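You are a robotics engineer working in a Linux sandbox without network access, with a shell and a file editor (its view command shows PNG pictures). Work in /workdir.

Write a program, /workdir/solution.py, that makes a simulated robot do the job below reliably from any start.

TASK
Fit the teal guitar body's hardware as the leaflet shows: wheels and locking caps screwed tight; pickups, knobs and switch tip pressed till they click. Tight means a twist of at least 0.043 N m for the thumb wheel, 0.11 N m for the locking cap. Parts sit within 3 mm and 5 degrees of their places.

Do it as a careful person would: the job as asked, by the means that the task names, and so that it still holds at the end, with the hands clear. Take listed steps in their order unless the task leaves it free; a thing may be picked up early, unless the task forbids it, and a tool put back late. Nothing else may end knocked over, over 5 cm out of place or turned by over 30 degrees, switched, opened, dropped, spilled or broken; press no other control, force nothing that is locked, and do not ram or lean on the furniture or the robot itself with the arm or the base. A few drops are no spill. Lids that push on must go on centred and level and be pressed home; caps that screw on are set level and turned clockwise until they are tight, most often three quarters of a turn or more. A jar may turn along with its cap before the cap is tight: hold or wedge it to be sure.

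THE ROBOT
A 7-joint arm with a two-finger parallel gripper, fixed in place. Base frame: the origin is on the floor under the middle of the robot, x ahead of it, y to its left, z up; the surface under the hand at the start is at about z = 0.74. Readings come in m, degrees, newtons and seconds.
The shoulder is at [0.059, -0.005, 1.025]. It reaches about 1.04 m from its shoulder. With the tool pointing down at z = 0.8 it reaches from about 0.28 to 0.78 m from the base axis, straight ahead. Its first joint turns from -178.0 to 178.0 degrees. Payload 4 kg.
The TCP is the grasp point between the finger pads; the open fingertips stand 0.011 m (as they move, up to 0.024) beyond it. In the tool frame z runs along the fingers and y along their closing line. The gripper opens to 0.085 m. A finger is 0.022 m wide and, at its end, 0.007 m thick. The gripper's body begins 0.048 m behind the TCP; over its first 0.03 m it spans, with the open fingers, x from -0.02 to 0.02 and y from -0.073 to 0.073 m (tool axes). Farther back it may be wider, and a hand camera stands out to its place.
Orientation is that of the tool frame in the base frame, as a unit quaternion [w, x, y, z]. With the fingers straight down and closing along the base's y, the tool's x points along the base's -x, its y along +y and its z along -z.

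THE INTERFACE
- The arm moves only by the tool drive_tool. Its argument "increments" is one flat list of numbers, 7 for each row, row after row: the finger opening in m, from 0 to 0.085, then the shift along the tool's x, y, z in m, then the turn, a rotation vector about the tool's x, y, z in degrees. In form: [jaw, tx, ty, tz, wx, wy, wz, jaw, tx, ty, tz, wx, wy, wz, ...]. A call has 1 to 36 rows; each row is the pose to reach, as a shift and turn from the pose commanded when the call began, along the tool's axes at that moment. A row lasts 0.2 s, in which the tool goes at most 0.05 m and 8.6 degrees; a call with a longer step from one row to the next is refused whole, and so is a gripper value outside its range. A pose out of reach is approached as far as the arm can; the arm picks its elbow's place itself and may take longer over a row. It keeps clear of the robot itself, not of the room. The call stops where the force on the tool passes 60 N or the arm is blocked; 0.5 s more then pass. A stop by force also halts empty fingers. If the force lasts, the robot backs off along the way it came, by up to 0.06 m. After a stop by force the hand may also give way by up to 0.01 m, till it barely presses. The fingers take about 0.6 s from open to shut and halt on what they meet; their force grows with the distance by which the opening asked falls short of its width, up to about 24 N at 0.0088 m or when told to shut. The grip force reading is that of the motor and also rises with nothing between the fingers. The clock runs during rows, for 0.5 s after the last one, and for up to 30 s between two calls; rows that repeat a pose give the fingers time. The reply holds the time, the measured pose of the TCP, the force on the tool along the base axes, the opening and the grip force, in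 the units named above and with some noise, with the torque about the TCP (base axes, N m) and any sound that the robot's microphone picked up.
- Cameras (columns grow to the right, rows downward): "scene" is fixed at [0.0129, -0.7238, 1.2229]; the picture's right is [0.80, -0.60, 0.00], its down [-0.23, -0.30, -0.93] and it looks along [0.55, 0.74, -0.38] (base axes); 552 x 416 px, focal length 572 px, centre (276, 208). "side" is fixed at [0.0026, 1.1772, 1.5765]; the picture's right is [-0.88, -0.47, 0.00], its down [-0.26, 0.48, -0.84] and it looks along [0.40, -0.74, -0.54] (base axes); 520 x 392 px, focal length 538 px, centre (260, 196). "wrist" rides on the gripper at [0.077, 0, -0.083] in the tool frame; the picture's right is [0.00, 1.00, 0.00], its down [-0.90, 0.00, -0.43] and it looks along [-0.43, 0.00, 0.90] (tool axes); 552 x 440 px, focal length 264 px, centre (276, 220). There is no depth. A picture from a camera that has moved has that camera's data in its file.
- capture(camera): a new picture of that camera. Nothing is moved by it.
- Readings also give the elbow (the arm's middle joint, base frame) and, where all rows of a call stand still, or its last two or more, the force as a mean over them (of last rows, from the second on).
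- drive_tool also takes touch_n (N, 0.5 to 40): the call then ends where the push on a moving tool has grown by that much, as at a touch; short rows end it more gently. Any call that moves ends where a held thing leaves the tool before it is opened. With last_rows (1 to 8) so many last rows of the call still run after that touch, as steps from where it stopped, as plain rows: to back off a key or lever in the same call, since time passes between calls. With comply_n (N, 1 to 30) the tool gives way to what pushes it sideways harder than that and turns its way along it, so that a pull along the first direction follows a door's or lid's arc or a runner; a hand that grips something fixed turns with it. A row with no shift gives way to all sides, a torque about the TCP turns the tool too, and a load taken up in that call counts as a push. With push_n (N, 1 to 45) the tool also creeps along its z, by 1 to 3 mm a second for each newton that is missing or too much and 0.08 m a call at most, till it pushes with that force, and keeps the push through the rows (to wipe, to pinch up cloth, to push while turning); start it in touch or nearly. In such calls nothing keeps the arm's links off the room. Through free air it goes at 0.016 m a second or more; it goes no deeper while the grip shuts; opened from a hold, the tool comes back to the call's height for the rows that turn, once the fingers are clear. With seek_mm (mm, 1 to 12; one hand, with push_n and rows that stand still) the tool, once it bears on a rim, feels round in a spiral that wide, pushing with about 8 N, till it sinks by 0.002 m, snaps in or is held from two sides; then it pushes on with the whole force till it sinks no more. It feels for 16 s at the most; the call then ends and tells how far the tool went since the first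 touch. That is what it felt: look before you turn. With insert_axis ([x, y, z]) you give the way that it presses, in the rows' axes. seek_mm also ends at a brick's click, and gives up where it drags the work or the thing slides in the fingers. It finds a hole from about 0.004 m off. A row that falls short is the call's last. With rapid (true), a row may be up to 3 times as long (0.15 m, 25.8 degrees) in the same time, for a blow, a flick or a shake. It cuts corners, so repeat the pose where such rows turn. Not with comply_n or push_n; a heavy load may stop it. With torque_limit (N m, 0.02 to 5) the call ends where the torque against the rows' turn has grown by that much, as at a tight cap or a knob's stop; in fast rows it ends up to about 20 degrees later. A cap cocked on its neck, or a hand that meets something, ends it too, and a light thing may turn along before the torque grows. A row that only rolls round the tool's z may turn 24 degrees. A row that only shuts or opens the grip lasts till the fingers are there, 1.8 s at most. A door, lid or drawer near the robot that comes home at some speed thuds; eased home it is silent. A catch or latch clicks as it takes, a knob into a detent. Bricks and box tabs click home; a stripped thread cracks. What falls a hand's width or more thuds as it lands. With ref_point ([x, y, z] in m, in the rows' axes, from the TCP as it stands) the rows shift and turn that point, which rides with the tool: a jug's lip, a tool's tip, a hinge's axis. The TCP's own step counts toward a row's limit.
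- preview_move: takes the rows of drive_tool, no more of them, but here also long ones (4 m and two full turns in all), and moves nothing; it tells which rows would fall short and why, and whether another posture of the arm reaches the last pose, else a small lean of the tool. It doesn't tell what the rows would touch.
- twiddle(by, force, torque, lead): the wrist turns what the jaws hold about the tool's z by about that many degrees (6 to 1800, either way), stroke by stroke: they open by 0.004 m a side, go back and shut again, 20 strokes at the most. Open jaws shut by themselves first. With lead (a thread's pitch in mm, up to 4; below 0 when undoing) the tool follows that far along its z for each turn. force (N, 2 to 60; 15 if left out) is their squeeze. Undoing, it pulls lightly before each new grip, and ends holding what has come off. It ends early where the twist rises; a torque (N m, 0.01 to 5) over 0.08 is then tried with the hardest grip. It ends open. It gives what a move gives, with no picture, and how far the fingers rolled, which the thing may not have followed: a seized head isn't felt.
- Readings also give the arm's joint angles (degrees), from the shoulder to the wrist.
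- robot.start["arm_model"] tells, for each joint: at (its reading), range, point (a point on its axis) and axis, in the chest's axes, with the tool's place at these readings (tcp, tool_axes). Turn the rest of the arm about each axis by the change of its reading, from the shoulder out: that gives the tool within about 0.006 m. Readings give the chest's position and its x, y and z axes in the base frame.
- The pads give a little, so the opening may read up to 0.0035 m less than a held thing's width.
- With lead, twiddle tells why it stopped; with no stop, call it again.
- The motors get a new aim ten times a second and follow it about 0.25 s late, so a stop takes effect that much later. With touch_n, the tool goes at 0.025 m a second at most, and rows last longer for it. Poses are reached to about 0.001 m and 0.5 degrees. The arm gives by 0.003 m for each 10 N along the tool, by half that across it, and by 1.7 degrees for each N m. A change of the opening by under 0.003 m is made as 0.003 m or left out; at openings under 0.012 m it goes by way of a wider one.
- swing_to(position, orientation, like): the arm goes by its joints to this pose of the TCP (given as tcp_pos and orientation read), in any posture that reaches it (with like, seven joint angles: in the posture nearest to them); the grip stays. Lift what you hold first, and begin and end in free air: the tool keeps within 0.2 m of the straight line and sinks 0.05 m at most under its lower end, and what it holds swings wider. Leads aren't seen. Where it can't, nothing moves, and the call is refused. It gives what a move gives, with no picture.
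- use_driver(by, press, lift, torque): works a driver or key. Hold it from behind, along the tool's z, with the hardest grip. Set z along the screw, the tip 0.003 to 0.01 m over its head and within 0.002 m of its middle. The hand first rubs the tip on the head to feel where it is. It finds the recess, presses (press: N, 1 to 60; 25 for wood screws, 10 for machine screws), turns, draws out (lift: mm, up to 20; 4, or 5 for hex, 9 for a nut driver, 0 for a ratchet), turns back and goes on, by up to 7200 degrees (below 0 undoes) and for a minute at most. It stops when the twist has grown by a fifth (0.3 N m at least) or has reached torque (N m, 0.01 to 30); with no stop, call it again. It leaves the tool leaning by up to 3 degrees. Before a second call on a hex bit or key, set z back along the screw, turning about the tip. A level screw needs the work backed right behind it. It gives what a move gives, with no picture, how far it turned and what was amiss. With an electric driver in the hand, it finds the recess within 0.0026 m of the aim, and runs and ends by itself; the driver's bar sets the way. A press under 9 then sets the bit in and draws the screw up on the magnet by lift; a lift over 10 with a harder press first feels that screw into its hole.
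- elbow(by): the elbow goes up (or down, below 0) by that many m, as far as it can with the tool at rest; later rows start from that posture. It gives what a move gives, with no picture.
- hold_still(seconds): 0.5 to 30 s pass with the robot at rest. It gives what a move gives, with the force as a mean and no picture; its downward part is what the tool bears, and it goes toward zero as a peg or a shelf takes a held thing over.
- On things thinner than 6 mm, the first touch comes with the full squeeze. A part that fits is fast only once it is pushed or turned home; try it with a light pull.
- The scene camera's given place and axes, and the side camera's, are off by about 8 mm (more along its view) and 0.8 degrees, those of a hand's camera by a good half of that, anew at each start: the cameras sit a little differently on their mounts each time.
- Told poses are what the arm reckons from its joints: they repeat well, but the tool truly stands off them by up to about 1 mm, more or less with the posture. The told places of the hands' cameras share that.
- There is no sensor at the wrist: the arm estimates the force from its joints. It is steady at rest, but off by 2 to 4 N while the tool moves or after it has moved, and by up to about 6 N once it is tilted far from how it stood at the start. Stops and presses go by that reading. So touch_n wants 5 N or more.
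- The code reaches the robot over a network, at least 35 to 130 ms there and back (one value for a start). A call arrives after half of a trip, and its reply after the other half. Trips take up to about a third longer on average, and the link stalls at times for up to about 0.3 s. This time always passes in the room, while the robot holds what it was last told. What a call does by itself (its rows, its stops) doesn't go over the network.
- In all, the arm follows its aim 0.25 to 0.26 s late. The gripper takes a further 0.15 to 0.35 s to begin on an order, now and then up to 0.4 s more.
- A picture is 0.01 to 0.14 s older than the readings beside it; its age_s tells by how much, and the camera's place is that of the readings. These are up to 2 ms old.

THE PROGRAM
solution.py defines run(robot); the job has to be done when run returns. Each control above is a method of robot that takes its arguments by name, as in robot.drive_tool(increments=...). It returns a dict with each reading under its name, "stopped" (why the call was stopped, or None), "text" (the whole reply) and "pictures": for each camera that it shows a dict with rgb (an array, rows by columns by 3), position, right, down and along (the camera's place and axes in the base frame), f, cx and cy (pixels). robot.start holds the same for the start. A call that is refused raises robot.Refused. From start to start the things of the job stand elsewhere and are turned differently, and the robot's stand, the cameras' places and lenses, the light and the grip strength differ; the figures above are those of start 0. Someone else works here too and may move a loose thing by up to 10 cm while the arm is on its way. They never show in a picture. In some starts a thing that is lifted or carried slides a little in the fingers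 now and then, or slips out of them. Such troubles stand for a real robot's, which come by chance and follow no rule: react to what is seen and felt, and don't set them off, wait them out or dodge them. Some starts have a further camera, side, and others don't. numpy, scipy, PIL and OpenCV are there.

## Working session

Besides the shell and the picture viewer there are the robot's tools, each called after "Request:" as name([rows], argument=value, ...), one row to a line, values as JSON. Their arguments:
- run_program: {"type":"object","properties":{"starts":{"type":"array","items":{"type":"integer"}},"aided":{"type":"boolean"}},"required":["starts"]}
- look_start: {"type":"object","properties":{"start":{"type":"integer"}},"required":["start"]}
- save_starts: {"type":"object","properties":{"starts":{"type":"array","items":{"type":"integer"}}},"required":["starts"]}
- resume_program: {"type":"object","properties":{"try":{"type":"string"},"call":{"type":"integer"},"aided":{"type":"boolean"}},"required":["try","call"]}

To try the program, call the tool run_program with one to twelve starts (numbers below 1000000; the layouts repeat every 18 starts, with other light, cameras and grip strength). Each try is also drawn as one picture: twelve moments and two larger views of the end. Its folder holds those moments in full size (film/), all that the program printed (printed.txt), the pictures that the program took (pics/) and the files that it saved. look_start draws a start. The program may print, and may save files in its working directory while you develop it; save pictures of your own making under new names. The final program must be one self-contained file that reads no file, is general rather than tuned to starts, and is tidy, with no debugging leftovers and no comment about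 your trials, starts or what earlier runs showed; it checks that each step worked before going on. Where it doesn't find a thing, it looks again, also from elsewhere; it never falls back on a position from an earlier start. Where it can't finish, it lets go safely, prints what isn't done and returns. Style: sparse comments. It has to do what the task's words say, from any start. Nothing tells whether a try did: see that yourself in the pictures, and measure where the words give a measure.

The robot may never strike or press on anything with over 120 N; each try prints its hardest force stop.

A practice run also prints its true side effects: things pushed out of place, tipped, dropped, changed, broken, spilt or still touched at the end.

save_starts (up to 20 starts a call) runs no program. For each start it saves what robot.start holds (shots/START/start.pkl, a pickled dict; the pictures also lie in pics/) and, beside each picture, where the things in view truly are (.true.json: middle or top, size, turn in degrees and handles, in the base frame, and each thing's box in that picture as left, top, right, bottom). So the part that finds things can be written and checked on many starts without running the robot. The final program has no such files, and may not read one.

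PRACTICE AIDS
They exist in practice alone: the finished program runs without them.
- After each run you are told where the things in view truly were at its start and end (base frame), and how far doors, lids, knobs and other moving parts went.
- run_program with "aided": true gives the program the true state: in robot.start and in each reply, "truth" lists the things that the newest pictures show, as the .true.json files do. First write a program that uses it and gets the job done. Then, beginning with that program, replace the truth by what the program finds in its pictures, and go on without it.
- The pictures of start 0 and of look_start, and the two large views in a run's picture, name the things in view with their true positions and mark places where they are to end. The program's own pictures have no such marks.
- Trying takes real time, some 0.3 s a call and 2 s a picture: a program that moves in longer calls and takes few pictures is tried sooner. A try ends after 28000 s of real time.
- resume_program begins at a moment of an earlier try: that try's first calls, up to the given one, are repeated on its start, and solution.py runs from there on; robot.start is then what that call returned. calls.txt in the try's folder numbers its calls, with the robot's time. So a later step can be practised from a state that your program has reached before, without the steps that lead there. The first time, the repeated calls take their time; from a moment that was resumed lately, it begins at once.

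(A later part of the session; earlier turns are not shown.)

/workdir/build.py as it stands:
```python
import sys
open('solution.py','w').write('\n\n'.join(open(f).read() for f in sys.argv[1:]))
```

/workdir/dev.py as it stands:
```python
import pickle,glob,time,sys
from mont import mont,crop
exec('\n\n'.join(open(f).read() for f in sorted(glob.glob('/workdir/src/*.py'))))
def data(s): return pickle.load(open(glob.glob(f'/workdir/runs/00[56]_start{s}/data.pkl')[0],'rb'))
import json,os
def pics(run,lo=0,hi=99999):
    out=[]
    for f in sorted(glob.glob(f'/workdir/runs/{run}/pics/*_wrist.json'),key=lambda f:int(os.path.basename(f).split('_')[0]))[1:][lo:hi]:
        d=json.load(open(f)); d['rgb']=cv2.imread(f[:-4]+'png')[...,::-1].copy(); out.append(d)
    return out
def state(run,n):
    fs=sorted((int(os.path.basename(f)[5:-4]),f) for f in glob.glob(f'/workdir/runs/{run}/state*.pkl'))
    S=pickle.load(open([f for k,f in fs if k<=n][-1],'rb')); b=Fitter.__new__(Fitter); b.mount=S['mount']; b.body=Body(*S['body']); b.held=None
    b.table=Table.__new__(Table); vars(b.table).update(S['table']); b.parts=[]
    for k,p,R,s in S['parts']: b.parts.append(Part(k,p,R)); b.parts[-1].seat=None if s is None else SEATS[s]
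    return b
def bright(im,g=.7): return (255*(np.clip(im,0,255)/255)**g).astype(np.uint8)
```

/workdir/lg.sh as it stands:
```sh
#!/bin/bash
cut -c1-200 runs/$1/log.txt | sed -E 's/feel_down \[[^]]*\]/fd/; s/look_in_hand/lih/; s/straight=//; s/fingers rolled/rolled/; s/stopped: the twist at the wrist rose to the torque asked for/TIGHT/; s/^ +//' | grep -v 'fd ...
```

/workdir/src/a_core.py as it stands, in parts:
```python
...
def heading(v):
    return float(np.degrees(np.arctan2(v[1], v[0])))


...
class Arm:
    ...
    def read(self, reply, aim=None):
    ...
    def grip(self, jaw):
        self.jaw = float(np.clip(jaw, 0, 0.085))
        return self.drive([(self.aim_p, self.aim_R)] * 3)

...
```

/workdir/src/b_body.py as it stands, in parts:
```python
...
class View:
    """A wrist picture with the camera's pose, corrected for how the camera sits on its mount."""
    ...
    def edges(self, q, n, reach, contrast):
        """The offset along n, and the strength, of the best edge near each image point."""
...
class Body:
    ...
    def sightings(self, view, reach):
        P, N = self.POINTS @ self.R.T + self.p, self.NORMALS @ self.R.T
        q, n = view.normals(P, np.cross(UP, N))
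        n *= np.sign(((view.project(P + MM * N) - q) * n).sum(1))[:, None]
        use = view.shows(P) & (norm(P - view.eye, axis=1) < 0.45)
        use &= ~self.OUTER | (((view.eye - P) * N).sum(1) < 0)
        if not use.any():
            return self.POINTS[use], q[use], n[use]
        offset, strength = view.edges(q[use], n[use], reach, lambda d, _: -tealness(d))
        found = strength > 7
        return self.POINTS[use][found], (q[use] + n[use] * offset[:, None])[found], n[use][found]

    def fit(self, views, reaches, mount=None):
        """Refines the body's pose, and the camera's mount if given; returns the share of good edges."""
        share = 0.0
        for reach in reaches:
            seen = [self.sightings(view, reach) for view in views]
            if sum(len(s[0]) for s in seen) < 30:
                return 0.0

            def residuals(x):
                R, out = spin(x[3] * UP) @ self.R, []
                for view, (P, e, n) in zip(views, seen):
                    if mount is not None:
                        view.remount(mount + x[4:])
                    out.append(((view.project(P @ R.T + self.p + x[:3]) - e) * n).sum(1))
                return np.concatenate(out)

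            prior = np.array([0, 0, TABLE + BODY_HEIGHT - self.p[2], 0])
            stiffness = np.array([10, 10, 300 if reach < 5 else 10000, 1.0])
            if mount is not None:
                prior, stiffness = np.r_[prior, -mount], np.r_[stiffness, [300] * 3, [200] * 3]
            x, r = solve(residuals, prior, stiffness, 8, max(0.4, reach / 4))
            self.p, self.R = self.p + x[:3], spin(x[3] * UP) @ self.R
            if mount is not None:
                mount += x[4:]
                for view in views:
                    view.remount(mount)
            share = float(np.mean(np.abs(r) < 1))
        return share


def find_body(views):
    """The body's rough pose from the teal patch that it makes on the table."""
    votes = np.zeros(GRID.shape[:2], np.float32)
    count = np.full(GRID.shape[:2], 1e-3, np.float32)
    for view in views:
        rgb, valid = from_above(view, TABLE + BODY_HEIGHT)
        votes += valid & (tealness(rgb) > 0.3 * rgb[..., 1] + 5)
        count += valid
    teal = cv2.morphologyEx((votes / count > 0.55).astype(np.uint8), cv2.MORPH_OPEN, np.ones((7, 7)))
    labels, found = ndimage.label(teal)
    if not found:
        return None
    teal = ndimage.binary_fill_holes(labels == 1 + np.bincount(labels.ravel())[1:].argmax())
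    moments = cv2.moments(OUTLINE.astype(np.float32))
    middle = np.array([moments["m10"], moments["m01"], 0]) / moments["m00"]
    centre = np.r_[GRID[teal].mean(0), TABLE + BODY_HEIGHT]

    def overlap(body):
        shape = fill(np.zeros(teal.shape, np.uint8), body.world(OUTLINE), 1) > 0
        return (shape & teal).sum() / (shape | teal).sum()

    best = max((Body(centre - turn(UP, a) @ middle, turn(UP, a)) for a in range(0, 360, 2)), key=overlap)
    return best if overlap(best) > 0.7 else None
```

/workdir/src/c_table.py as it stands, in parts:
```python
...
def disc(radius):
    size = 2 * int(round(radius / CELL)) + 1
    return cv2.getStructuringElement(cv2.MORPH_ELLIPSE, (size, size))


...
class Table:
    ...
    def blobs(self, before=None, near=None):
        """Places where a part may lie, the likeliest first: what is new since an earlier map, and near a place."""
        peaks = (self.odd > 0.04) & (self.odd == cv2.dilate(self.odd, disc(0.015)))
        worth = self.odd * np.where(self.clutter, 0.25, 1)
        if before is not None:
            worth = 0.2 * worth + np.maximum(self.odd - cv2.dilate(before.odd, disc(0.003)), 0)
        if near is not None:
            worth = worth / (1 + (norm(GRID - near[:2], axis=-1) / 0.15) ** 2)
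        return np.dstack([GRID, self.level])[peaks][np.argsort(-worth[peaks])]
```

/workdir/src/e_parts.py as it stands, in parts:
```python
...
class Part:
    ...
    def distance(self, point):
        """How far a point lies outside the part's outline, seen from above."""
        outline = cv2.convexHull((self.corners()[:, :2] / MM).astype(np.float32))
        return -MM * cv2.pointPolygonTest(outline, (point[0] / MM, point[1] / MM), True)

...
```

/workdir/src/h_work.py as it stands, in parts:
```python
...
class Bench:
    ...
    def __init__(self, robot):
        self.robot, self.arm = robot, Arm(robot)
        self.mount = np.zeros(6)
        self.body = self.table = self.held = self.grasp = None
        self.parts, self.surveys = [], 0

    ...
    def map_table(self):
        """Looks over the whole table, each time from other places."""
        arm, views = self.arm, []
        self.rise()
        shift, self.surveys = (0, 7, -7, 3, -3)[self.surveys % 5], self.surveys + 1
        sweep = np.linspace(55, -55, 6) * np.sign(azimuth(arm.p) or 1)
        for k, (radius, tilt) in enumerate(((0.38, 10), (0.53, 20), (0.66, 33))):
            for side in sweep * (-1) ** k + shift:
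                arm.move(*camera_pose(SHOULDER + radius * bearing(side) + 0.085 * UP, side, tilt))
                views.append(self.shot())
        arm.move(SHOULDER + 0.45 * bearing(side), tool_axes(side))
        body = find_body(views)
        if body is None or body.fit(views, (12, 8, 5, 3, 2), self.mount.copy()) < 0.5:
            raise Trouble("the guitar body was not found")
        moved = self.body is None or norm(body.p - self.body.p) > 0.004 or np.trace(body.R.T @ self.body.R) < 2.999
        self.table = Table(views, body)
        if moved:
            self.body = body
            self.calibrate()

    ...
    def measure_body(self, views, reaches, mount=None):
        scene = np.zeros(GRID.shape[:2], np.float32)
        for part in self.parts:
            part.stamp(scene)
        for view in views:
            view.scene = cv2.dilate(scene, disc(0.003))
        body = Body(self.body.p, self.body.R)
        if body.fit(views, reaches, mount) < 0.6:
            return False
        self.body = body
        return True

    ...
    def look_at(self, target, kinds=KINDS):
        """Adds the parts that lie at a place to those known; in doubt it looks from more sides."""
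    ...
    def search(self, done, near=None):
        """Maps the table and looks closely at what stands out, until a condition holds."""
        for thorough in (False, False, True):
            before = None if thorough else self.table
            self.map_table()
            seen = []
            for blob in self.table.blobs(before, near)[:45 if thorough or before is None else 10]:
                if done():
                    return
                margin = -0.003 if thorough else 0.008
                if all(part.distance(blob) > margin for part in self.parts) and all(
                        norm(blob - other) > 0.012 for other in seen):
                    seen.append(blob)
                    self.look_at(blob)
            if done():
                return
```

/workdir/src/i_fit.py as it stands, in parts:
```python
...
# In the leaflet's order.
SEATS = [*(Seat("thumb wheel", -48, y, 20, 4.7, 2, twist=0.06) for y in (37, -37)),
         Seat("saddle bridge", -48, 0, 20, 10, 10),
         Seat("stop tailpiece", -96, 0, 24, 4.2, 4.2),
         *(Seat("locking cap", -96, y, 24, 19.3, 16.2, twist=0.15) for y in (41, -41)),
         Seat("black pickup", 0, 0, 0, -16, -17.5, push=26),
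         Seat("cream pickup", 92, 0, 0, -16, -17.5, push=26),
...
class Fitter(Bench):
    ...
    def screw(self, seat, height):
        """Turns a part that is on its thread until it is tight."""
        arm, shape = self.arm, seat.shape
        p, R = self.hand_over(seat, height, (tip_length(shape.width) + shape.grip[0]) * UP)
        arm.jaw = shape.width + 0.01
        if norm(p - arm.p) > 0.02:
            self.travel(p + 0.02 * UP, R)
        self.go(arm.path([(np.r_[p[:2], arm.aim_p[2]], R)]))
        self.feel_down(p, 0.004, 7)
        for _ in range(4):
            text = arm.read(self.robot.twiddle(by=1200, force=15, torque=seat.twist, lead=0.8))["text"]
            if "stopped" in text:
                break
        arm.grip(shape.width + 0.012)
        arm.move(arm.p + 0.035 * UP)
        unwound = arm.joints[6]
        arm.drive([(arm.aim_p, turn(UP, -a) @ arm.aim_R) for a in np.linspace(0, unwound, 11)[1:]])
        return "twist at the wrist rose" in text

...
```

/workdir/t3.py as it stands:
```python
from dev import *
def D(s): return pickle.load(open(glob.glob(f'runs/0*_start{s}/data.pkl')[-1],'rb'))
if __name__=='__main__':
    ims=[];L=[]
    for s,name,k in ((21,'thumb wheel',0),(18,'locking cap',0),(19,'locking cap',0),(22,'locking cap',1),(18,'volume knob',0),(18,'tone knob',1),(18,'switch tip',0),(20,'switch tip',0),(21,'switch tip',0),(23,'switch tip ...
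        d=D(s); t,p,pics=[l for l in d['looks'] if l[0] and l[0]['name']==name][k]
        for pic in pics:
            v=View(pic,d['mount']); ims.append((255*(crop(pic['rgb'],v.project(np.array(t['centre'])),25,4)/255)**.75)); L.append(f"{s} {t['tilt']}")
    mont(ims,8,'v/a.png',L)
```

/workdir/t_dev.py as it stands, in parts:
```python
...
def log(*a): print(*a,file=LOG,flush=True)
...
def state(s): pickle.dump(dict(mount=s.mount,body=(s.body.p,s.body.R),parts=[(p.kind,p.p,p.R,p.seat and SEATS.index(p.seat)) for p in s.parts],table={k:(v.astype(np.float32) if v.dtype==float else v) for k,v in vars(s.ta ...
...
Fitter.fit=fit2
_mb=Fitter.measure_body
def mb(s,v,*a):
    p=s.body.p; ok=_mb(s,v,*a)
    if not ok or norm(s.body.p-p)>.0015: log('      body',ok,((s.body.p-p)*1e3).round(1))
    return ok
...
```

```bash
cd /workdir && cat > ed.py <<'E'
def sub(f,a,b,n=1):
    f=f if '/' in f or f.endswith('.py') else __import__('glob').glob(f'/workdir/src/{f}_*.py')[0]
    s=open(f).read(); assert s.count(a)>=1,(f,a); open(f,'w').write(s.replace(a,b) if n==0 else s.replace(a,b,n))
def cut(f,a,b,new):
    f=f if '/' in f or f.endswith('.py') else __import__('glob').glob(f'/workdir/src/{f}_*.py')[0]
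    s=open(f).read(); i=s.index(a); j=s.index(b,i) if b else len(s); open(f,'w').write(s[:i]+new+s[j:])
E
python3 - <<'E'
from ed import *
sub('b','''            return self.POINTS[use], q[use], n[use]
''','''            return self.POINTS[use], q[use], n[use], 0
''')
sub('b','''        return self.POINTS[use][found], (q[use] + n[use] * offset[:, None])[found], n[use][found]''','''        return self.POINTS[use][found], (q[use] + n[use] * offset[:, None])[found], n[use][found], use.sum()''')
sub('b','''returns the share of good edges."""
        share = 0.0
''','''returns the share of its edges found."""
        share = 1.0
''')
sub('b','''            if sum(len(s[0]) for s in seen) < 30:
                return 0.0
''','''            expected = sum(s[3] for s in seen)
            if expected < 12:
                break
''')
sub('b','for view, (P, e, n) in zip','for view, (P, e, n, _) in zip')
sub('b','''            stiffness = np.array([10, 10, 300 if reach < 5 else 10000, 1.0])
''','''            stiffness = np.array([2000, 2000, 10000 if reach > 4 or len(views) < 3 else 300, 300.0])
''')
sub('b','share = float(np.mean(np.abs(r) < 1))','share = np.sum(np.abs(r) < 1) / expected')
sub('b','votes / count > 0.55','votes / count > 0.4')
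sub('b','overlap(best) > 0.7','overlap(best) > 0.6')
sub('h','self.mount.copy()) < 0.5','self.mount.copy()) < 0.4')
sub('h','reaches, mount) < 0.6','reaches, mount) < 0.4')
sub('h','self.parts, self.surveys = [], 0','self.parts, self.empty, self.surveys = [], [], 0')
cut('h','        for thorough in (False, False, True):',None,'''        for patience in (5, 6, 12, 40):
            before, thorough = self.table, patience == 40
            self.map_table()
            if thorough:
                self.empty = []
            for blob in self.table.blobs(before, near):
                if done() or not patience:
                    break
                if (all(part.distance(blob) > (-0.003 if thorough else 0.008) for part in self.parts)
                        and all(norm(blob - place) > 0.012 for place in self.empty) and not self.look_at(blob)):
                    self.empty.append(blob)
                    patience -= 1
            if done():
                return
''')
sub('c','worth = 0.2 * worth + np.maximum(self.odd - cv2.dilate(before.odd, disc(0.003)), 0)','worth = worth + 3 * np.maximum(self.odd - cv2.dilate(before.odd, disc(0.003)), 0)')
sub('i','20, 4.7, 2, twist','20, 4.7, 2.3, twist'); sub('i','20, 10, 10)','20, 10.5, 10.5)'); sub('i','-16, -17.5,','-16, -17,',0)
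sub('i','''                break
        arm.grip(shape.width + 0.012)
''','''                break
        tight = "twist at the wrist rose" in text
        if tight:
            arm.read(self.robot.twiddle(by=25, force=15, torque=1.5 * seat.twist, lead=0.8))
        arm.grip(shape.width + 0.012)
''')
sub('i','return "twist at the wrist rose" in text','return tight')
sub('t_dev.py',"    if not ok or norm(s.body.p-p)>.0015: log('      body',ok,","    if not ok or norm(s.body.p-p)>.0015 or SH[0]<.6: log('      body',ok,round(SH[0],2),")
sub('t_dev.py',"_mb=Fitter.measure_body","""SH=[1]; _bf=Body.fit
def bf(*a):
    SH[0]=_bf(*a); return SH[0]
Body.fit=bf
_mb=Fitter.measure_body""")
E
export OMP_NUM_THREADS=1 OPENBLAS_NUM_THREADS=1; python3 - <<'E'
from t3 import *
cv2.setNumThreads(1)
r='011_start29'; b=state(r,640); v=View(pics(r,161,162)[0],b.mount); p=b.body.at(-134,-121); print(b.body.fit([v],(6,3,2,2)),(b.body.at(-134,-121)-p)*1e3)
for lo in (162,237): 
    vs=[View(p,b.mount) for p in pics(r,lo,lo+18)]; body=find_body(vs); print(body.fit(vs,(12,8,5,3,2),b.mount.copy()),(body.p-b.body.p)*1e3)
for s in (18,19,20,21,22,23,28,30,31,34):
    d=D(s); m=np.zeros(6); vs=[View(q,m) for q in d['survey']]; body=find_body(vs); a=body.fit(vs,(12,8,5,3,2),m.copy()); c=body.fit([View(q,m) for q in d['cal']],(12,8,5,3,2,2),m)
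    print(s,round(a,2),round(c,2),((body.p-d['body'][0])*1e3).round(2),np.abs(m-d['mount']).max().round(5),round(heading(body.R[:,0])-heading(d['body'][1][:,0]),2))
E
python3 build.py src/*.py t_dev.py
```

```text
0.4634146341463415 [1.02256262 0.66214968 0.35882192]
0.6092198581560284 [-1.55559527 -0.40836822  0.14394947]
0.6342141863699583 [-1.09493728 -0.20523406  0.2438203 ]
18 0.95 0.93 [-0. -0. -0.] 4e-05 0.0
19 0.93 0.9 [-0.  0. -0.] 1e-05 0.0
20 0.94 0.93 [ 0.   -0.   -0.01] 3e-05 -0.0
21 0.9 0.92 [0.   0.   0.01] 4e-05 0.0
22 0.93 0.91 [-0.   -0.   -0.02] 3e-05 -0.0
23 0.94 0.95 [-0.   -0.   -0.01] 2e-05 0.0
28 0.93 0.95 [-0.   -0.    0.01] 2e-05 0.0
30 0.94 0.93 [-0. -0.  0.] 3e-05 -0.0
31 0.96 0.94 [ 0.  0. -0.] 2e-05 0.0
34 0.96 0.96 [ 0.   -0.    0.01] 3e-05 -0.0
```

Request:
run_program(starts=[36,37,38,40,46,48,49,52])

```text
start 36: the program ran to its end; ended at 1585 s after 815 calls; force stops 0; side effects: none; picture: runs/014_start36/film.png
truly, at the start (base frame, m): guitar body middle [0.621, 0.142, 0.773], turned -89.0 degrees; saddle bridge middle [0.788, 0.522, 0.746], turned -160.0 degrees; stop tailpiece middle [0.497, -0.104, 0.755], turned 76.0 degrees; thumb wheel middle [0.497, 0.472, 0.753], turned -49.0 degrees; locking cap middle [0.64, -0.203, 0.756], turned -89.0 degrees; thumb wheel middle [0.575, 0.444, 0.753], turned -68.0 degrees; locking cap middle [0.428, -0.234, 0.747], turned -97.0 degrees; guitar pickup middle [0.663, -0.129, 0.764], turned -89.0 degrees; guitar pickup middle [0.44, 0.394, 0.761], turned 90.0 degrees; volume knob middle [0.538, -0.351, 0.747], turned -132.0 degrees; volume knob middle [0.477, -0.284, 0.747], turned 62.0 degrees; tone knob middle [0.57, 0.484, 0.756], turned -170.0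 degrees; tone knob middle [0.491, 0.521, 0.753], turned -97.0 degrees; switch tip middle [0.59, -0.204, 0.757], turned -89.0 degrees; brown hardware board middle [0.599, -0.164, 0.744], turned -89.0 degrees; green mini plug middle [0.694, -0.282, 0.754], turned -90.0 degrees
truly, at the end (base frame, m): guitar body middle [0.621, 0.143, 0.773], turned -89.0 degrees; saddle bridge middle [0.623, 0.194, 0.799], turned 91.0 degrees; stop tailpiece middle [0.622, 0.241, 0.792], turned 91.0 degrees; thumb wheel middle [0.659, 0.194, 0.788], turned -72.0 degrees; locking cap middle [0.581, 0.24, 0.805], turned -57.0 degrees; thumb wheel middle [0.585, 0.192, 0.788], turned -105.0 degrees; locking cap middle [0.663, 0.242, 0.805], turned -64.0 degrees; guitar pickup middle [0.624, 0.053, 0.78], turned -89.0 degrees; guitar pickup middle [0.623, 0.145, 0.78], turned 91.0 degrees; volume knob middle [0.532, 0.182, 0.791], turned -81.0 degrees; volume knob middle [0.492, 0.213, 0.791], turned 118.0 degrees; tone knob middle [0.534, 0.244, 0.791], turned 171.0 degrees; tone knob middle [0.5, 0.277, 0.791], turned -147.0 degrees; switch tip middle [0.709, -0.008, 0.799], turned -78.0 degrees; brown hardware board middle [0.599, -0.164, 0.744], turned -89.0 degrees

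start 37: the program ran to its end; ended at 2590 s after 1453 calls; force stops 0; side effects: none; picture: runs/014_start37/film.png
truly, at the start (base frame, m): guitar body middle [0.523, -0.02, 0.773], turned -90.0 degrees; saddle bridge middle [0.495, 0.432, 0.746], turned 118.0 degrees; stop tailpiece middle [0.423, -0.291, 0.755], turned -90.0 degrees; thumb wheel middle [0.583, 0.443, 0.744], turned 164.0 degrees; locking cap middle [0.533, -0.365, 0.756], turned -90.0 degrees; thumb wheel middle [0.498, 0.336, 0.753], turned -109.0 degrees; locking cap middle [0.401, -0.413, 0.749], turned -7.0 degrees; guitar pickup middle [0.615, -0.347, 0.764], turned -115.0 degrees; guitar pickup middle [0.657, 0.254, 0.76], turned 88.0 degrees; volume knob middle [0.429, -0.357, 0.756], turned 171.0 degrees; volume knob middle [0.691, -0.266, 0.747], turned -51.0 degrees; tone knob middle [0.456, 0.335, 0.756], turned -90.0 degrees; tone knob middle [0.412, 0.404, 0.747], turned 171.0 degrees; switch tip middle [0.483, -0.365, 0.757], turned -90.0 degrees; beige hardware board middle [0.493, 0.295, 0.744], turned -90.0 degrees
truly, at the end (base frame, m): guitar body middle [0.522, -0.021, 0.773], turned -90.0 degrees; saddle bridge middle [0.525, 0.029, 0.799], turned 90.0 degrees; stop tailpiece middle [0.524, 0.076, 0.792], turned -90.0 degrees; thumb wheel middle [0.561, 0.029, 0.788], turned 135.0 degrees; locking cap middle [0.565, 0.077, 0.805], turned -64.0 degrees; thumb wheel middle [0.487, 0.029, 0.788], turned -136.0 degrees; locking cap middle [0.483, 0.077, 0.805], turned -173.0 degrees; guitar pickup middle [0.525, -0.111, 0.78], turned -90.0 degrees; guitar pickup middle [0.524, -0.019, 0.78], turned 90.0 degrees; volume knob middle [0.434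, 0.019, 0.791], turned -143.0 degrees; volume knob middle [0.394, 0.05, 0.791], turned -12.0 degrees; tone knob middle [0.437, 0.081, 0.791], turned -114.0 degrees; tone knob middle [0.403, 0.114, 0.791], turned 136.0 degrees; switch tip middle [0.609, -0.173, 0.799], turned -74.0 degrees; brown hardware board middle [0.493, -0.325, 0.744], turned -90.0 degrees

start 38: the program ran to its end; ended at 1888 s after 1013 calls; force stops 0; side effects: none; picture: runs/014_start38/film.png
truly, at the start (base frame, m): guitar body middle [0.643, 0.13, 0.773], turned -90.0 degrees; saddle bridge middle [0.484, 0.422, 0.746], turned -20.0 degrees; stop tailpiece middle [0.588, -0.12, 0.755], turned -73.0 degrees; thumb wheel middle [0.539, 0.363, 0.744], turned -160.0 degrees; locking cap middle [0.683, -0.215, 0.756], turned -90.0 degrees; thumb wheel middle [0.644, 0.484, 0.753], turned -173.0 degrees; locking cap middle [0.687, -0.254, 0.747], turned -55.0 degrees; guitar pickup middle [0.514, -0.344, 0.755], turned -32.0 degrees; guitar pickup middle [0.849, 0.409, 0.755], turned 59.0 degrees; volume knob middle [0.64, -0.337, 0.747], turned 24.0 degrees; volume knob middle [0.587, -0.272, 0.747], turned 89.0 degrees; tone knob middle [0.555, 0.525, 0.752], turned -5.0 degrees; tone knob middle [0.533, 0.485, 0.756], turned -90.0 degrees; switch tip middle [0.651, -0.225, 0.755], turned 155.0 degrees; brown hardware board middle [0.643, -0.175, 0.744], turned -90.0 degrees
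truly, at the end (base frame, m): guitar body middle [0.643, 0.13, 0.773], turned -90.0 degrees; saddle bridge middle [0.646, 0.18, 0.799], turned -90.0 degrees; stop tailpiece middle [0.645, 0.228, 0.792], turned -90.0 degrees; thumb wheel middle [0.682, 0.18, 0.788], turned -30.0 degrees; locking cap middle [0.686, 0.228, 0.805], turned -89.0 degrees; thumb wheel middle [0.608, 0.18, 0.788], turned 163.0 degrees; guitar pickup middle [0.645, 0.04, 0.78], turned 90.0 degrees; guitar pickup middle [0.645, 0.132, 0.78], turned 90.0 degrees; volume knob middle [0.515, 0.202, 0.791], turned 78.0 degrees; volume knob middle [0.555, 0.17, 0.791], turned -174.0 degrees; tone knob middle [0.524, 0.266, 0.791], turned -37.0 degrees; tone knob middle [0.558, 0.232, 0.791], turned -116.0 degrees; switch tip middle [0.582, -0.386, 0.746], turned -130.0 degrees; brown hardware board middle [0.643, -0.175, 0.744], turned -90.0 degrees
Stopped: the switch tip could not be picked up. Not fitted: switch tip.

start 40: the program ran to its end; ended at 1588 s after 868 calls; force stops 0; side effects: none; picture: runs/014_start40/film.png
truly, at the start (base frame, m): guitar body middle [0.543, -0.02, 0.773], turned -90.0 degrees; saddle bridge middle [0.458, 0.252, 0.755], turned -177.0 degrees; stop tailpiece middle [0.473, -0.291, 0.755], turned -90.0 degrees; thumb wheel middle [0.712, 0.256, 0.744], turned -99.0 degrees; locking cap middle [0.583, -0.365, 0.756], turned -90.0 degrees; thumb wheel middle [0.567, 0.333, 0.753], turned -90.0 degrees; locking cap middle [0.728, -0.282, 0.747], turned -128.0 degrees; guitar pickup middle [0.75, -0.079, 0.755], turned -26.0 degrees; guitar pickup middle [0.377, 0.264, 0.76], turned -8.0 degrees; volume knob middle [0.452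, -0.448, 0.747], turned 28.0 degrees; volume knob middle [0.365, -0.407, 0.747], turned -51.0 degrees; tone knob middle [0.427, 0.393, 0.747], turned 142.0 degrees; tone knob middle [0.512, 0.395, 0.747], turned -88.0 degrees; switch tip middle [0.533, -0.365, 0.757], turned -90.0 degrees; brown hardware board middle [0.543, -0.325, 0.744], turned -90.0 degrees; green mini plug middle [0.644, -0.432, 0.754], turned -90.0 degrees
truly, at the end (base frame, m): guitar body middle [0.543, -0.021, 0.773], turned -90.0 degrees; saddle bridge middle [0.545, 0.029, 0.799], turned 90.0 degrees; stop tailpiece middle [0.545, 0.077, 0.792], turned -90.0 degrees; thumb wheel middle [0.507, 0.029, 0.788], turned -115.0 degrees; locking cap middle [0.585, 0.077, 0.805], turned -69.0 degrees; thumb wheel middle [0.581, 0.029, 0.788], turned -119.0 degrees; locking cap middle [0.503, 0.077, 0.805], turned -100.0 degrees; guitar pickup middle [0.545, -0.111, 0.78], turned -90.0 degrees; guitar pickup middle [0.545, -0.019, 0.78], turned -90.0 degrees; volume knob middle [0.454, 0.019, 0.791], turned 79.0 degrees; volume knob middle [0.414, 0.051, 0.791], turned 10.0 degrees; tone knob middle [0.423, 0.115, 0.791], turned 100.0 degrees; tone knob middle [0.457, 0.081, 0.791], turned -140.0 degrees; switch tip middle [0.629, -0.172, 0.799], turned -64.0 degrees; brown hardware board middle [0.543, -0.325, 0.744], turned -90.0 degrees

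start 46: the program ran to its end; ended at 2876 s after 1615 calls; force stops 0; side effects: none; picture: runs/014_start46/film.png
truly, at the start (base frame, m): guitar body middle [0.593, -0.07, 0.773], turned -90.0 degrees; saddle bridge middle [0.492, 0.245, 0.755], turned 81.0 degrees; stop tailpiece middle [0.512, -0.359, 0.755], turned -67.0 degrees; thumb wheel middle [0.78, 0.07, 0.744], turned -116.0 degrees; locking cap middle [0.589, -0.331, 0.756], turned 150.0 degrees; thumb wheel middle [0.618, 0.263, 0.753], turned -141.0 degrees; locking cap middle [0.726, -0.384, 0.756], turned 88.0 degrees; guitar pickup middle [0.658, -0.341, 0.764], turned -90.0 degrees; guitar pickup middle [0.611, 0.417, 0.755], turned -126.0 degrees; volume knob middle [0.586, -0.459, 0.752], turned 175.0 degrees; volume knob middle [0.52, -0.526, 0.747], turned 112.0 degrees; tone knob middle [0.492, 0.367, 0.747], turned -175.0 degrees; tone knob middle [0.538, 0.337, 0.747], turned 163.0 degrees; switch tip middle [0.589, -0.384, 0.755], turned -154.0 degrees; beige hardware board middle [0.592, 0.232, 0.744], turned -95.0 degrees
truly, at the end (base frame, m): guitar body middle [0.593, -0.07, 0.773], turned -90.0 degrees; saddle bridge middle [0.595, -0.02, 0.799], turned 90.0 degrees; stop tailpiece middle [0.595, 0.029, 0.792], turned -90.0 degrees; thumb wheel middle [0.558, -0.02, 0.788], turned -129.0 degrees; locking cap middle [0.636, 0.028, 0.805], turned 153.0 degrees; thumb wheel middle [0.632, -0.02, 0.788], turned -165.0 degrees; locking cap middle [0.554, 0.028, 0.805], turned 120.0 degrees; guitar pickup middle [0.595, -0.16, 0.78], turned -90.0 degrees; guitar pickup middle [0.595, -0.068, 0.78], turned -90.0 degrees; volume knob middle [0.465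, 0.002, 0.791], turned -37.0 degrees; volume knob middle [0.505, -0.03, 0.791], turned 151.0 degrees; tone knob middle [0.508, 0.032, 0.791], turned 140.0 degrees; tone knob middle [0.474, 0.066, 0.791], turned 118.0 degrees; switch tip middle [0.468, -0.509, 0.746], turned 90.0 degrees; brown hardware board middle [0.593, -0.375, 0.744], turned -90.0 degrees
Stopped: the switch tip could not be picked up. Not fitted: switch tip.

start 48: the program ran to its end; ended at 3454 s after 2276 calls; force stops 0; side effects: none; picture: runs/014_start48/film.png
truly, at the start (base frame, m): guitar body middle [0.643, 0.03, 0.773], turned -90.0 degrees; saddle bridge middle [0.573, 0.274, 0.754], turned -72.0 degrees; stop tailpiece middle [0.573, -0.241, 0.755], turned -90.0 degrees; thumb wheel middle [0.572, 0.332, 0.753], turned 118.0 degrees; locking cap middle [0.683, -0.315, 0.756], turned -90.0 degrees; thumb wheel middle [0.654, 0.33, 0.753], turned 76.0 degrees; locking cap middle [0.651, -0.395, 0.747], turned 84.0 degrees; guitar pickup middle [0.719, -0.24, 0.764], turned 56.0 degrees; guitar pickup middle [0.718, 0.5, 0.755], turned 131.0 degrees; volume knob middle [0.513, -0.368, 0.747], turned -24.0 degrees; volume knob middle [0.595, -0.418, 0.747], turned 8.0 degrees; tone knob middle [0.616, 0.425, 0.752], turned -36.0 degrees; tone knob middle [0.564, 0.474, 0.747], turned -9.0 degrees; switch tip middle [0.648, -0.231, 0.755], turned -11.0 degrees; brown hardware board middle [0.643, -0.275, 0.744], turned -90.0 degrees; beige hardware board middle [0.642, 0.345, 0.744], turned -94.0 degrees
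truly, at the end (base frame, m): guitar body middle [0.643, 0.03, 0.773], turned -90.0 degrees; saddle bridge middle [0.645, 0.079, 0.799], turned -90.0 degrees; stop tailpiece middle [0.573, -0.241, 0.755], turned -90.0 degrees; thumb wheel middle [0.608, 0.08, 0.788], turned 101.0 degrees; locking cap middle [0.683, -0.315, 0.756], turned -90.0 degrees; thumb wheel middle [0.682, 0.08, 0.788], turned 64.0 degrees; locking cap middle [0.651, -0.395, 0.747], turned 84.0 degrees; guitar pickup middle [0.719, -0.24, 0.764], turned 56.0 degrees; guitar pickup middle [0.801, 0.466, 0.755], turned 131.0 degrees; volume knob middle [0.513, -0.368, 0.747], turned -24.0 degrees; volume knob middle [0.595, -0.418, 0.747], turned 8.0 degrees; tone knob middle [0.616, 0.425, 0.752], turned -36.0 degrees; tone knob middle [0.564, 0.474, 0.747], turned -9.0 degrees; switch tip middle [0.648, -0.231, 0.755], turned -11.0 degrees; brown hardware board middle [0.643, -0.275, 0.744], turned -90.0 degrees
Stopped: no stop tailpiece was found. Not fitted: stop tailpiece, locking cap, locking cap, black pickup, cream pickup, volume knob, volume knob, tone knob, tone knob, switch tip.

start 49: the program ran to its end; ended at 1206 s after 683 calls; force stops 0; side effects: none; picture: runs/014_start49/film.png
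truly, at the start (base frame, m): guitar body middle [0.593, 0.03, 0.773], turned -90.0 degrees; saddle bridge middle [0.448, 0.43, 0.747], turned 85.0 degrees; stop tailpiece middle [0.523, -0.189, 0.749], turned -92.0 degrees; thumb wheel middle [0.596, 0.496, 0.744], turned 15.0 degrees; locking cap middle [0.642, -0.29, 0.756], turned -106.0 degrees; thumb wheel middle [0.629, 0.394, 0.753], turned 28.0 degrees; locking cap middle [0.468, -0.323, 0.756], turned 149.0 degrees; guitar pickup middle [0.795, -0.245, 0.755], turned 104.0 degrees; guitar pickup middle [0.528, 0.31, 0.764], turned 180.0 degrees; volume knob middle [0.585, -0.438, 0.747], turned -174.0 degrees; volume knob middle [0.49, -0.384, 0.747], turned 130.0 degrees; tone knob middle [0.56, 0.398, 0.756], turned -74.0 degrees; tone knob middle [0.495, 0.459, 0.747], turned 83.0 degrees; switch tip middle [0.625, -0.251, 0.755], turned -50.0 degrees; brown hardware board middle [0.593, -0.275, 0.744], turned -90.0 degrees
truly, at the end (base frame, m): guitar body middle [0.593, 0.03, 0.773], turned -90.0 degrees; saddle bridge middle [0.616, 0.348, 0.756], turned 114.0 degrees; stop tailpiece middle [0.523, -0.189, 0.749], turned -92.0 degrees; thumb wheel middle [0.558, 0.08, 0.788], turned -16.0 degrees; locking cap middle [0.642, -0.29, 0.756], turned -106.0 degrees; thumb wheel middle [0.632, 0.08, 0.788], turned 4.0 degrees; locking cap middle [0.468, -0.323, 0.756], turned 149.0 degrees; guitar pickup middle [0.795, -0.245, 0.755], turned 104.0 degrees; guitar pickup middle [0.528, 0.31, 0.764], turned 180.0 degrees; volume knob middle [0.585, -0.438, 0.747], turned -174.0 degrees; volume knob middle [0.49, -0.384, 0.747], turned 130.0 degrees; tone knob middle [0.56, 0.398, 0.756], turned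 -74.0 degrees; tone knob middle [0.495, 0.459, 0.747], turned 83.0 degrees; switch tip middle [0.625, -0.251, 0.755], turned -50.0 degrees; beige hardware board middle [0.593, 0.345, 0.744], turned -90.0 degrees
Stopped: the saddle bridge could not be picked up. Not fitted: saddle bridge, stop tailpiece, locking cap, locking cap, black pickup, cream pickup, volume knob, volume knob, tone knob, tone knob, switch tip.

start 52: the program ran to its end; ended at 2004 s after 1064 calls; force stops 0; side effects: none; picture: runs/014_start52/film.png
truly, at the start (base frame, m): guitar body middle [0.601, 0.12, 0.773], turned -90.0 degrees; saddle bridge middle [0.488, 0.445, 0.755], turned 93.0 degrees; stop tailpiece middle [0.523, -0.141, 0.755], turned -90.0 degrees; thumb wheel middle [0.439, 0.362, 0.744], turned -18.0 degrees; locking cap middle [0.628, -0.19, 0.756], turned -116.0 degrees; thumb wheel middle [0.615, 0.399, 0.753], turned -13.0 degrees; locking cap middle [0.525, -0.317, 0.747], turned 122.0 degrees; guitar pickup middle [0.658, -0.141, 0.764], turned -90.0 degrees; guitar pickup middle [0.602, 0.601, 0.755], turned 83.0 degrees; volume knob middle [0.798, -0.127, 0.747], turned -10.0 degrees; volume knob middle [0.427, -0.179, 0.747], turned -107.0 degrees; tone knob middle [0.563, 0.481, 0.756], turned -92.0 degrees; tone knob middle [0.485, 0.523, 0.752], turned 145.0 degrees; switch tip middle [0.564, -0.196, 0.755], turned 135.0 degrees; brown hardware board middle [0.593, -0.175, 0.744], turned -90.0 degrees; green mini plug middle [0.694, -0.282, 0.754], turned -90.0 degrees
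truly, at the end (base frame, m): guitar body middle [0.601, 0.12, 0.773], turned -90.0 degrees; saddle bridge middle [0.603, 0.171, 0.799], turned 90.0 degrees; stop tailpiece middle [0.603, 0.219, 0.792], turned -90.0 degrees; thumb wheel middle [0.64, 0.171, 0.788], turned -42.0 degrees; locking cap middle [0.561, 0.218, 0.805], turned -24.0 degrees; thumb wheel middle [0.566, 0.17, 0.788], turned -23.0 degrees; locking cap middle [0.643, 0.219, 0.805], turned 154.0 degrees; guitar pickup middle [0.603, 0.03, 0.78], turned -90.0 degrees; guitar pickup middle [0.603, 0.122, 0.78], turned 90.0 degrees; volume knob middle [0.472, 0.192, 0.791], turned 17.0 degrees; volume knob middle [0.513, 0.16, 0.791], turned -61.0 degrees; tone knob middle [0.515, 0.222, 0.791], turned -108.0 degrees; tone knob middle [0.481, 0.256, 0.791], turned 95.0 degrees; switch tip middle [0.688, -0.031, 0.799], turned 149.0 degrees; brown hardware board middle [0.593, -0.175, 0.744], turned -90.0 degrees; green mini plug middle [0.694, -0.282, 0.754], turned -90.0 degrees
```

```bash
cd /workdir; tail -qn1 runs/014_*/log.txt; for s in 38 46; do echo == $s; ./lg.sh 014_start$s | awk '/fit \[switch/{f=1} f' | grep -v 'rise\|fd \|put_down' | cut -c1-170 | head -14; done; echo == 49;  ./lg.sh 014_start49 | awk '/fit \[saddle/{f=1} f' | grep -v 'rise\|put_down' | cut -c1-170| head -14; echo == 48; ./lg.sh 014_start48 | grep -n 'tailpiece\|map_table' | cut -c1-150 | head
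```

```text
END 815 196 1584.8 1615
END 1453 394 2589.7 2282
END 1013 244 1888.0 1845
END 868 197 1587.9 1627
END 1615 365 2875.9 2564
END 2276 731 3454.1 2856
END 683 180 1205.7 1025
END 1064 258 2004.3 1949
== 38
c758 p188 fit [switch tip 154,84]
c758 p188 fetch switch tip
c758 p188 pick <switch tip [0.6496, -0.2247, 0.7554] T85 s0.84> G(False tilt0 yaw-24 jaw0.026 off[1.0, -0.0, 21.4]) -> True w0.0121 j[-20.0, 58.0, 2.0, 62.0, -2.0, 60.0, 
c768 p189 look_at [0.5909, -0.3768, 0.7471] -> (<switch tip [0.5913, -0.3769, 0.746] T84 s0.88>) 
c780 p193 pick <switch tip [0.5913, -0.3769, 0.746] T84 s0.88> G(False tilt25 yaw145 jaw0.02 off[3.1, -0.0, 25.7]) -> True w0.0108 j[-34.0, 54.0, -14.0, 83.0, 53.0, 38.0,
c790 p194 look_at [0.5907, -0.3771, 0.7514] -> (<switch tip [0.5895, -0.3716, 0.7485] T180 s0.81>) 
c802 p198 pick <switch tip [0.5895, -0.3716, 0.7485] T180 s0.81> G(False tilt36 yaw-123 jaw0.026 off[3.4, -0.0, 20.5]) -> True w0.0121 j[-47.0, 72.0, 14.0, 46.0, -48.0, 8
c812 p199 look_at [0.5822, -0.3862, 0.7532] -> (<switch tip [0.5846, -0.3832, 0.7461] T92 s0.87>) 
c824 p203 pick <switch tip [0.5846, -0.3832, 0.7461] T92 s0.87> G(False tilt0 yaw-76 jaw0.026 off[-1.0, -0.0, 21.3]) -> True w0.0121 j[-26.0, 64.0, 26.0, 56.0, -26.0, 66.
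c834 p204 look_at [0.5826, -0.3864, 0.7457] -> (<switch tip [0.5823, -0.3867, 0.7461] T92 s0.82>) 
c846 p208 pick <switch tip [0.5823, -0.3867, 0.7461] T92 s0.82> G(False tilt0 yaw-40 jaw0.026 off[-1.0, 0.0, 21.3]) -> True w0.0121 j[-28.0, 63.0, 23.0, 56.0, -22.0, 65.0
c856 p209 look_at [0.5824, -0.3859, 0.7461] -> (<switch tip [0.5826, -0.3857, 0.7461] T91 s0.86>) 
c868 p213 pick <switch tip [0.5826, -0.3857, 0.7461] T91 s0.86> G(False tilt0 yaw-40 jaw0.026 off[-1.0, -0.0, 21.3]) -> True w0.0121 j[-27.0, 63.0, 24.0, 56.0, -24.0, 65.
c878 p214 look_at [0.5822, -0.3854, 0.7449] -> (<switch tip [0.5823, -0.3858, 0.7461] T91 s0.87>) 
== 46
c936 p200 fit [switch tip 154,84]
c938 p200 fetch switch tip
c938 p200 pick <switch tip [0.5889, -0.3841, 0.754] T85 s0.75> G(False tilt50 yaw26 jaw0.026 off[-3.4, -0.0, 26.1]) -> True w0.0122 j[-74.0, 68.0, -30.0, 75.0, -33.0, 44.
c948 p201 look_at [0.4655, -0.4948, 0.7489] -> (<switch tip [0.4687, -0.4926, 0.7474] T180 s0.77>) 
c960 p205 pick <switch tip [0.4687, -0.4926, 0.7474] T180 s0.77> G(False tilt36 yaw100 jaw0.026 off[3.4, -0.0, 22.5]) -> True w0.0118 j[-23.0, 53.0, 26.0, 100.0, 54.0, 6.
! drive_tool  [0.4672, -0.4806, 0.82] 0.0 [0.0, 0.1, 0.3] ['stopped in row 12: the held thing left the tool; the commanded pose is now ']
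fetch RAISED Trouble stopped in row 12: the held thing left the tool
c967 p206 recover 
c971 p206 fetch switch tip
c971 p206 look_at [0.4703, -0.4933, 0.747] -> () 
c983 p210 search _ [0.4703, -0.4933, 0.747]
c983 p210 map_table  -> None (None, '[0.5967, -0.067, 0.7816]', [1.7, 3.8, 2.2, -4.1, 3.2, 3.9])
c1040 p228 look_at [0.5925, -0.4925, 0.751] -> (<switch tip [0.5931, -0.4942, 0.7477] T180 s0.72>) 
c1052 p232 pick <switch tip [0.5931, -0.4942, 0.7477] T180 s0.72> G(False tilt36 yaw-157 jaw0.026 off[3.4, 0.0, 22.5]) -> True w0.0122 j[-61.0, 71.0, -8.0, 48.0, -33.0, 6
== 49
c338 p100 fit [saddle bridge -48,0]
c338 p100 fetch saddle bridge
c338 p100 pick <saddle bridge [0.4476, 0.4299, 0.7466] T87 s0.67> G(False tilt3 yaw-4 jaw0.027 off[8.0, -0.0, 21.3]) -> True w0.0133 j[52.0, 51.0, 8.0, 81.0, -11.0, 46.0,
c345 p101 fd -> 0.0060 
c349 p101 look_at [0.6179, 0.3431, 0.7594] -> (<saddle bridge [0.6203, 0.3497, 0.7557] T90 s0.71>) 
c361 p105 pick <saddle bridge [0.6203, 0.3497, 0.7557] T90 s0.71> G(False tilt0 yaw-20 jaw0.027 off[0.0, 0.0, 21.3]) -> True w0.0129 j[37.0, 63.0, 14.0, 53.0, -13.0, 65.0
c368 p106 fd -> 0.0055 
c372 p106 look_at [0.6178, 0.3433, 0.7589] -> (<saddle bridge [0.6151, 0.3469, 0.756] T93 s0.68>) 
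c384 p110 pick <saddle bridge [0.6151, 0.3469, 0.756] T93 s0.68> G(False tilt3 yaw21 jaw0.027 off[0.0, -0.0, 21.3]) -> True w0.0133 j[37.0, 63.0, 10.0, 53.0, -7.0, 66.0, 
c391 p111 fd -> 0.0059 
c395 p111 look_at [0.6184, 0.3427, 0.7592] -> (<saddle bridge [0.6165, 0.3479, 0.7559] T93 s0.68>) 
c407 p115 pick <saddle bridge [0.6165, 0.3479, 0.7559] T93 s0.68> G(False tilt3 yaw20 jaw0.027 off[0.0, -0.0, 21.3]) -> True w0.0133 j[38.0, 63.0, 12.0, 52.0, -9.0, 67.0,
! drive_tool  [0.6182, 0.3428, 0.8184] 0.0 [-1.4, -0.9, -0.7] ['stopped in row 5: the held thing left the tool; the commanded pose is now t']
fetch RAISED Trouble stopped in row 5: the held thing left the tool
== 48
3:c0 p0 map_table  -> None (None, '[0.6456, 0.0314, 0.7813]', [-0.4, -0.5, -0.6, 0.3, -3.9, -0.6])
17:c252 p83 map_table  -> None (None, '[0.6456, 0.0314, 0.7813]', [-0.4, -0.5, -0.6, 0.3, -3.9, -0.6])
26:c375 p123 map_table  -> None (None, '[0.6456, 0.0314, 0.7813]', [-0.4, -0.5, -0.6, 0.3, -3.9, -0.6])
40:c543 p178 map_table  -> None (None, '[0.6456, 0.0314, 0.7813]', [-0.4, -0.5, -0.6, 0.3, -3.9, -0.6])
123:c1291 p409 fit [stop tailpiece -96,0]
125:c1293 p409 fetch stop tailpiece
128:c1293 p409 map_table  -> None (None, '[0.6452, 0.0314, 0.7816]', [-0.4, -0.5, -0.6, 0.3, -3.9, -0.6])
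135:c1401 p444 map_table  -> None (None, '[0.6452, 0.0314, 0.7816]', [-0.4, -0.5, -0.6, 0.3, -3.9, -0.6])
143:c1533 p487 map_table  -> None (None, '[0.6452, 0.0314, 0.7816]', [-0.4, -0.5, -0.6, 0.3, -3.9, -0.6])
157:c1709 p544 map_table  -> None (None, '[0.6452, 0.0314, 0.7816]', [-0.4, -0.5, -0.6, 0.3, -3.9, -0.6])
```

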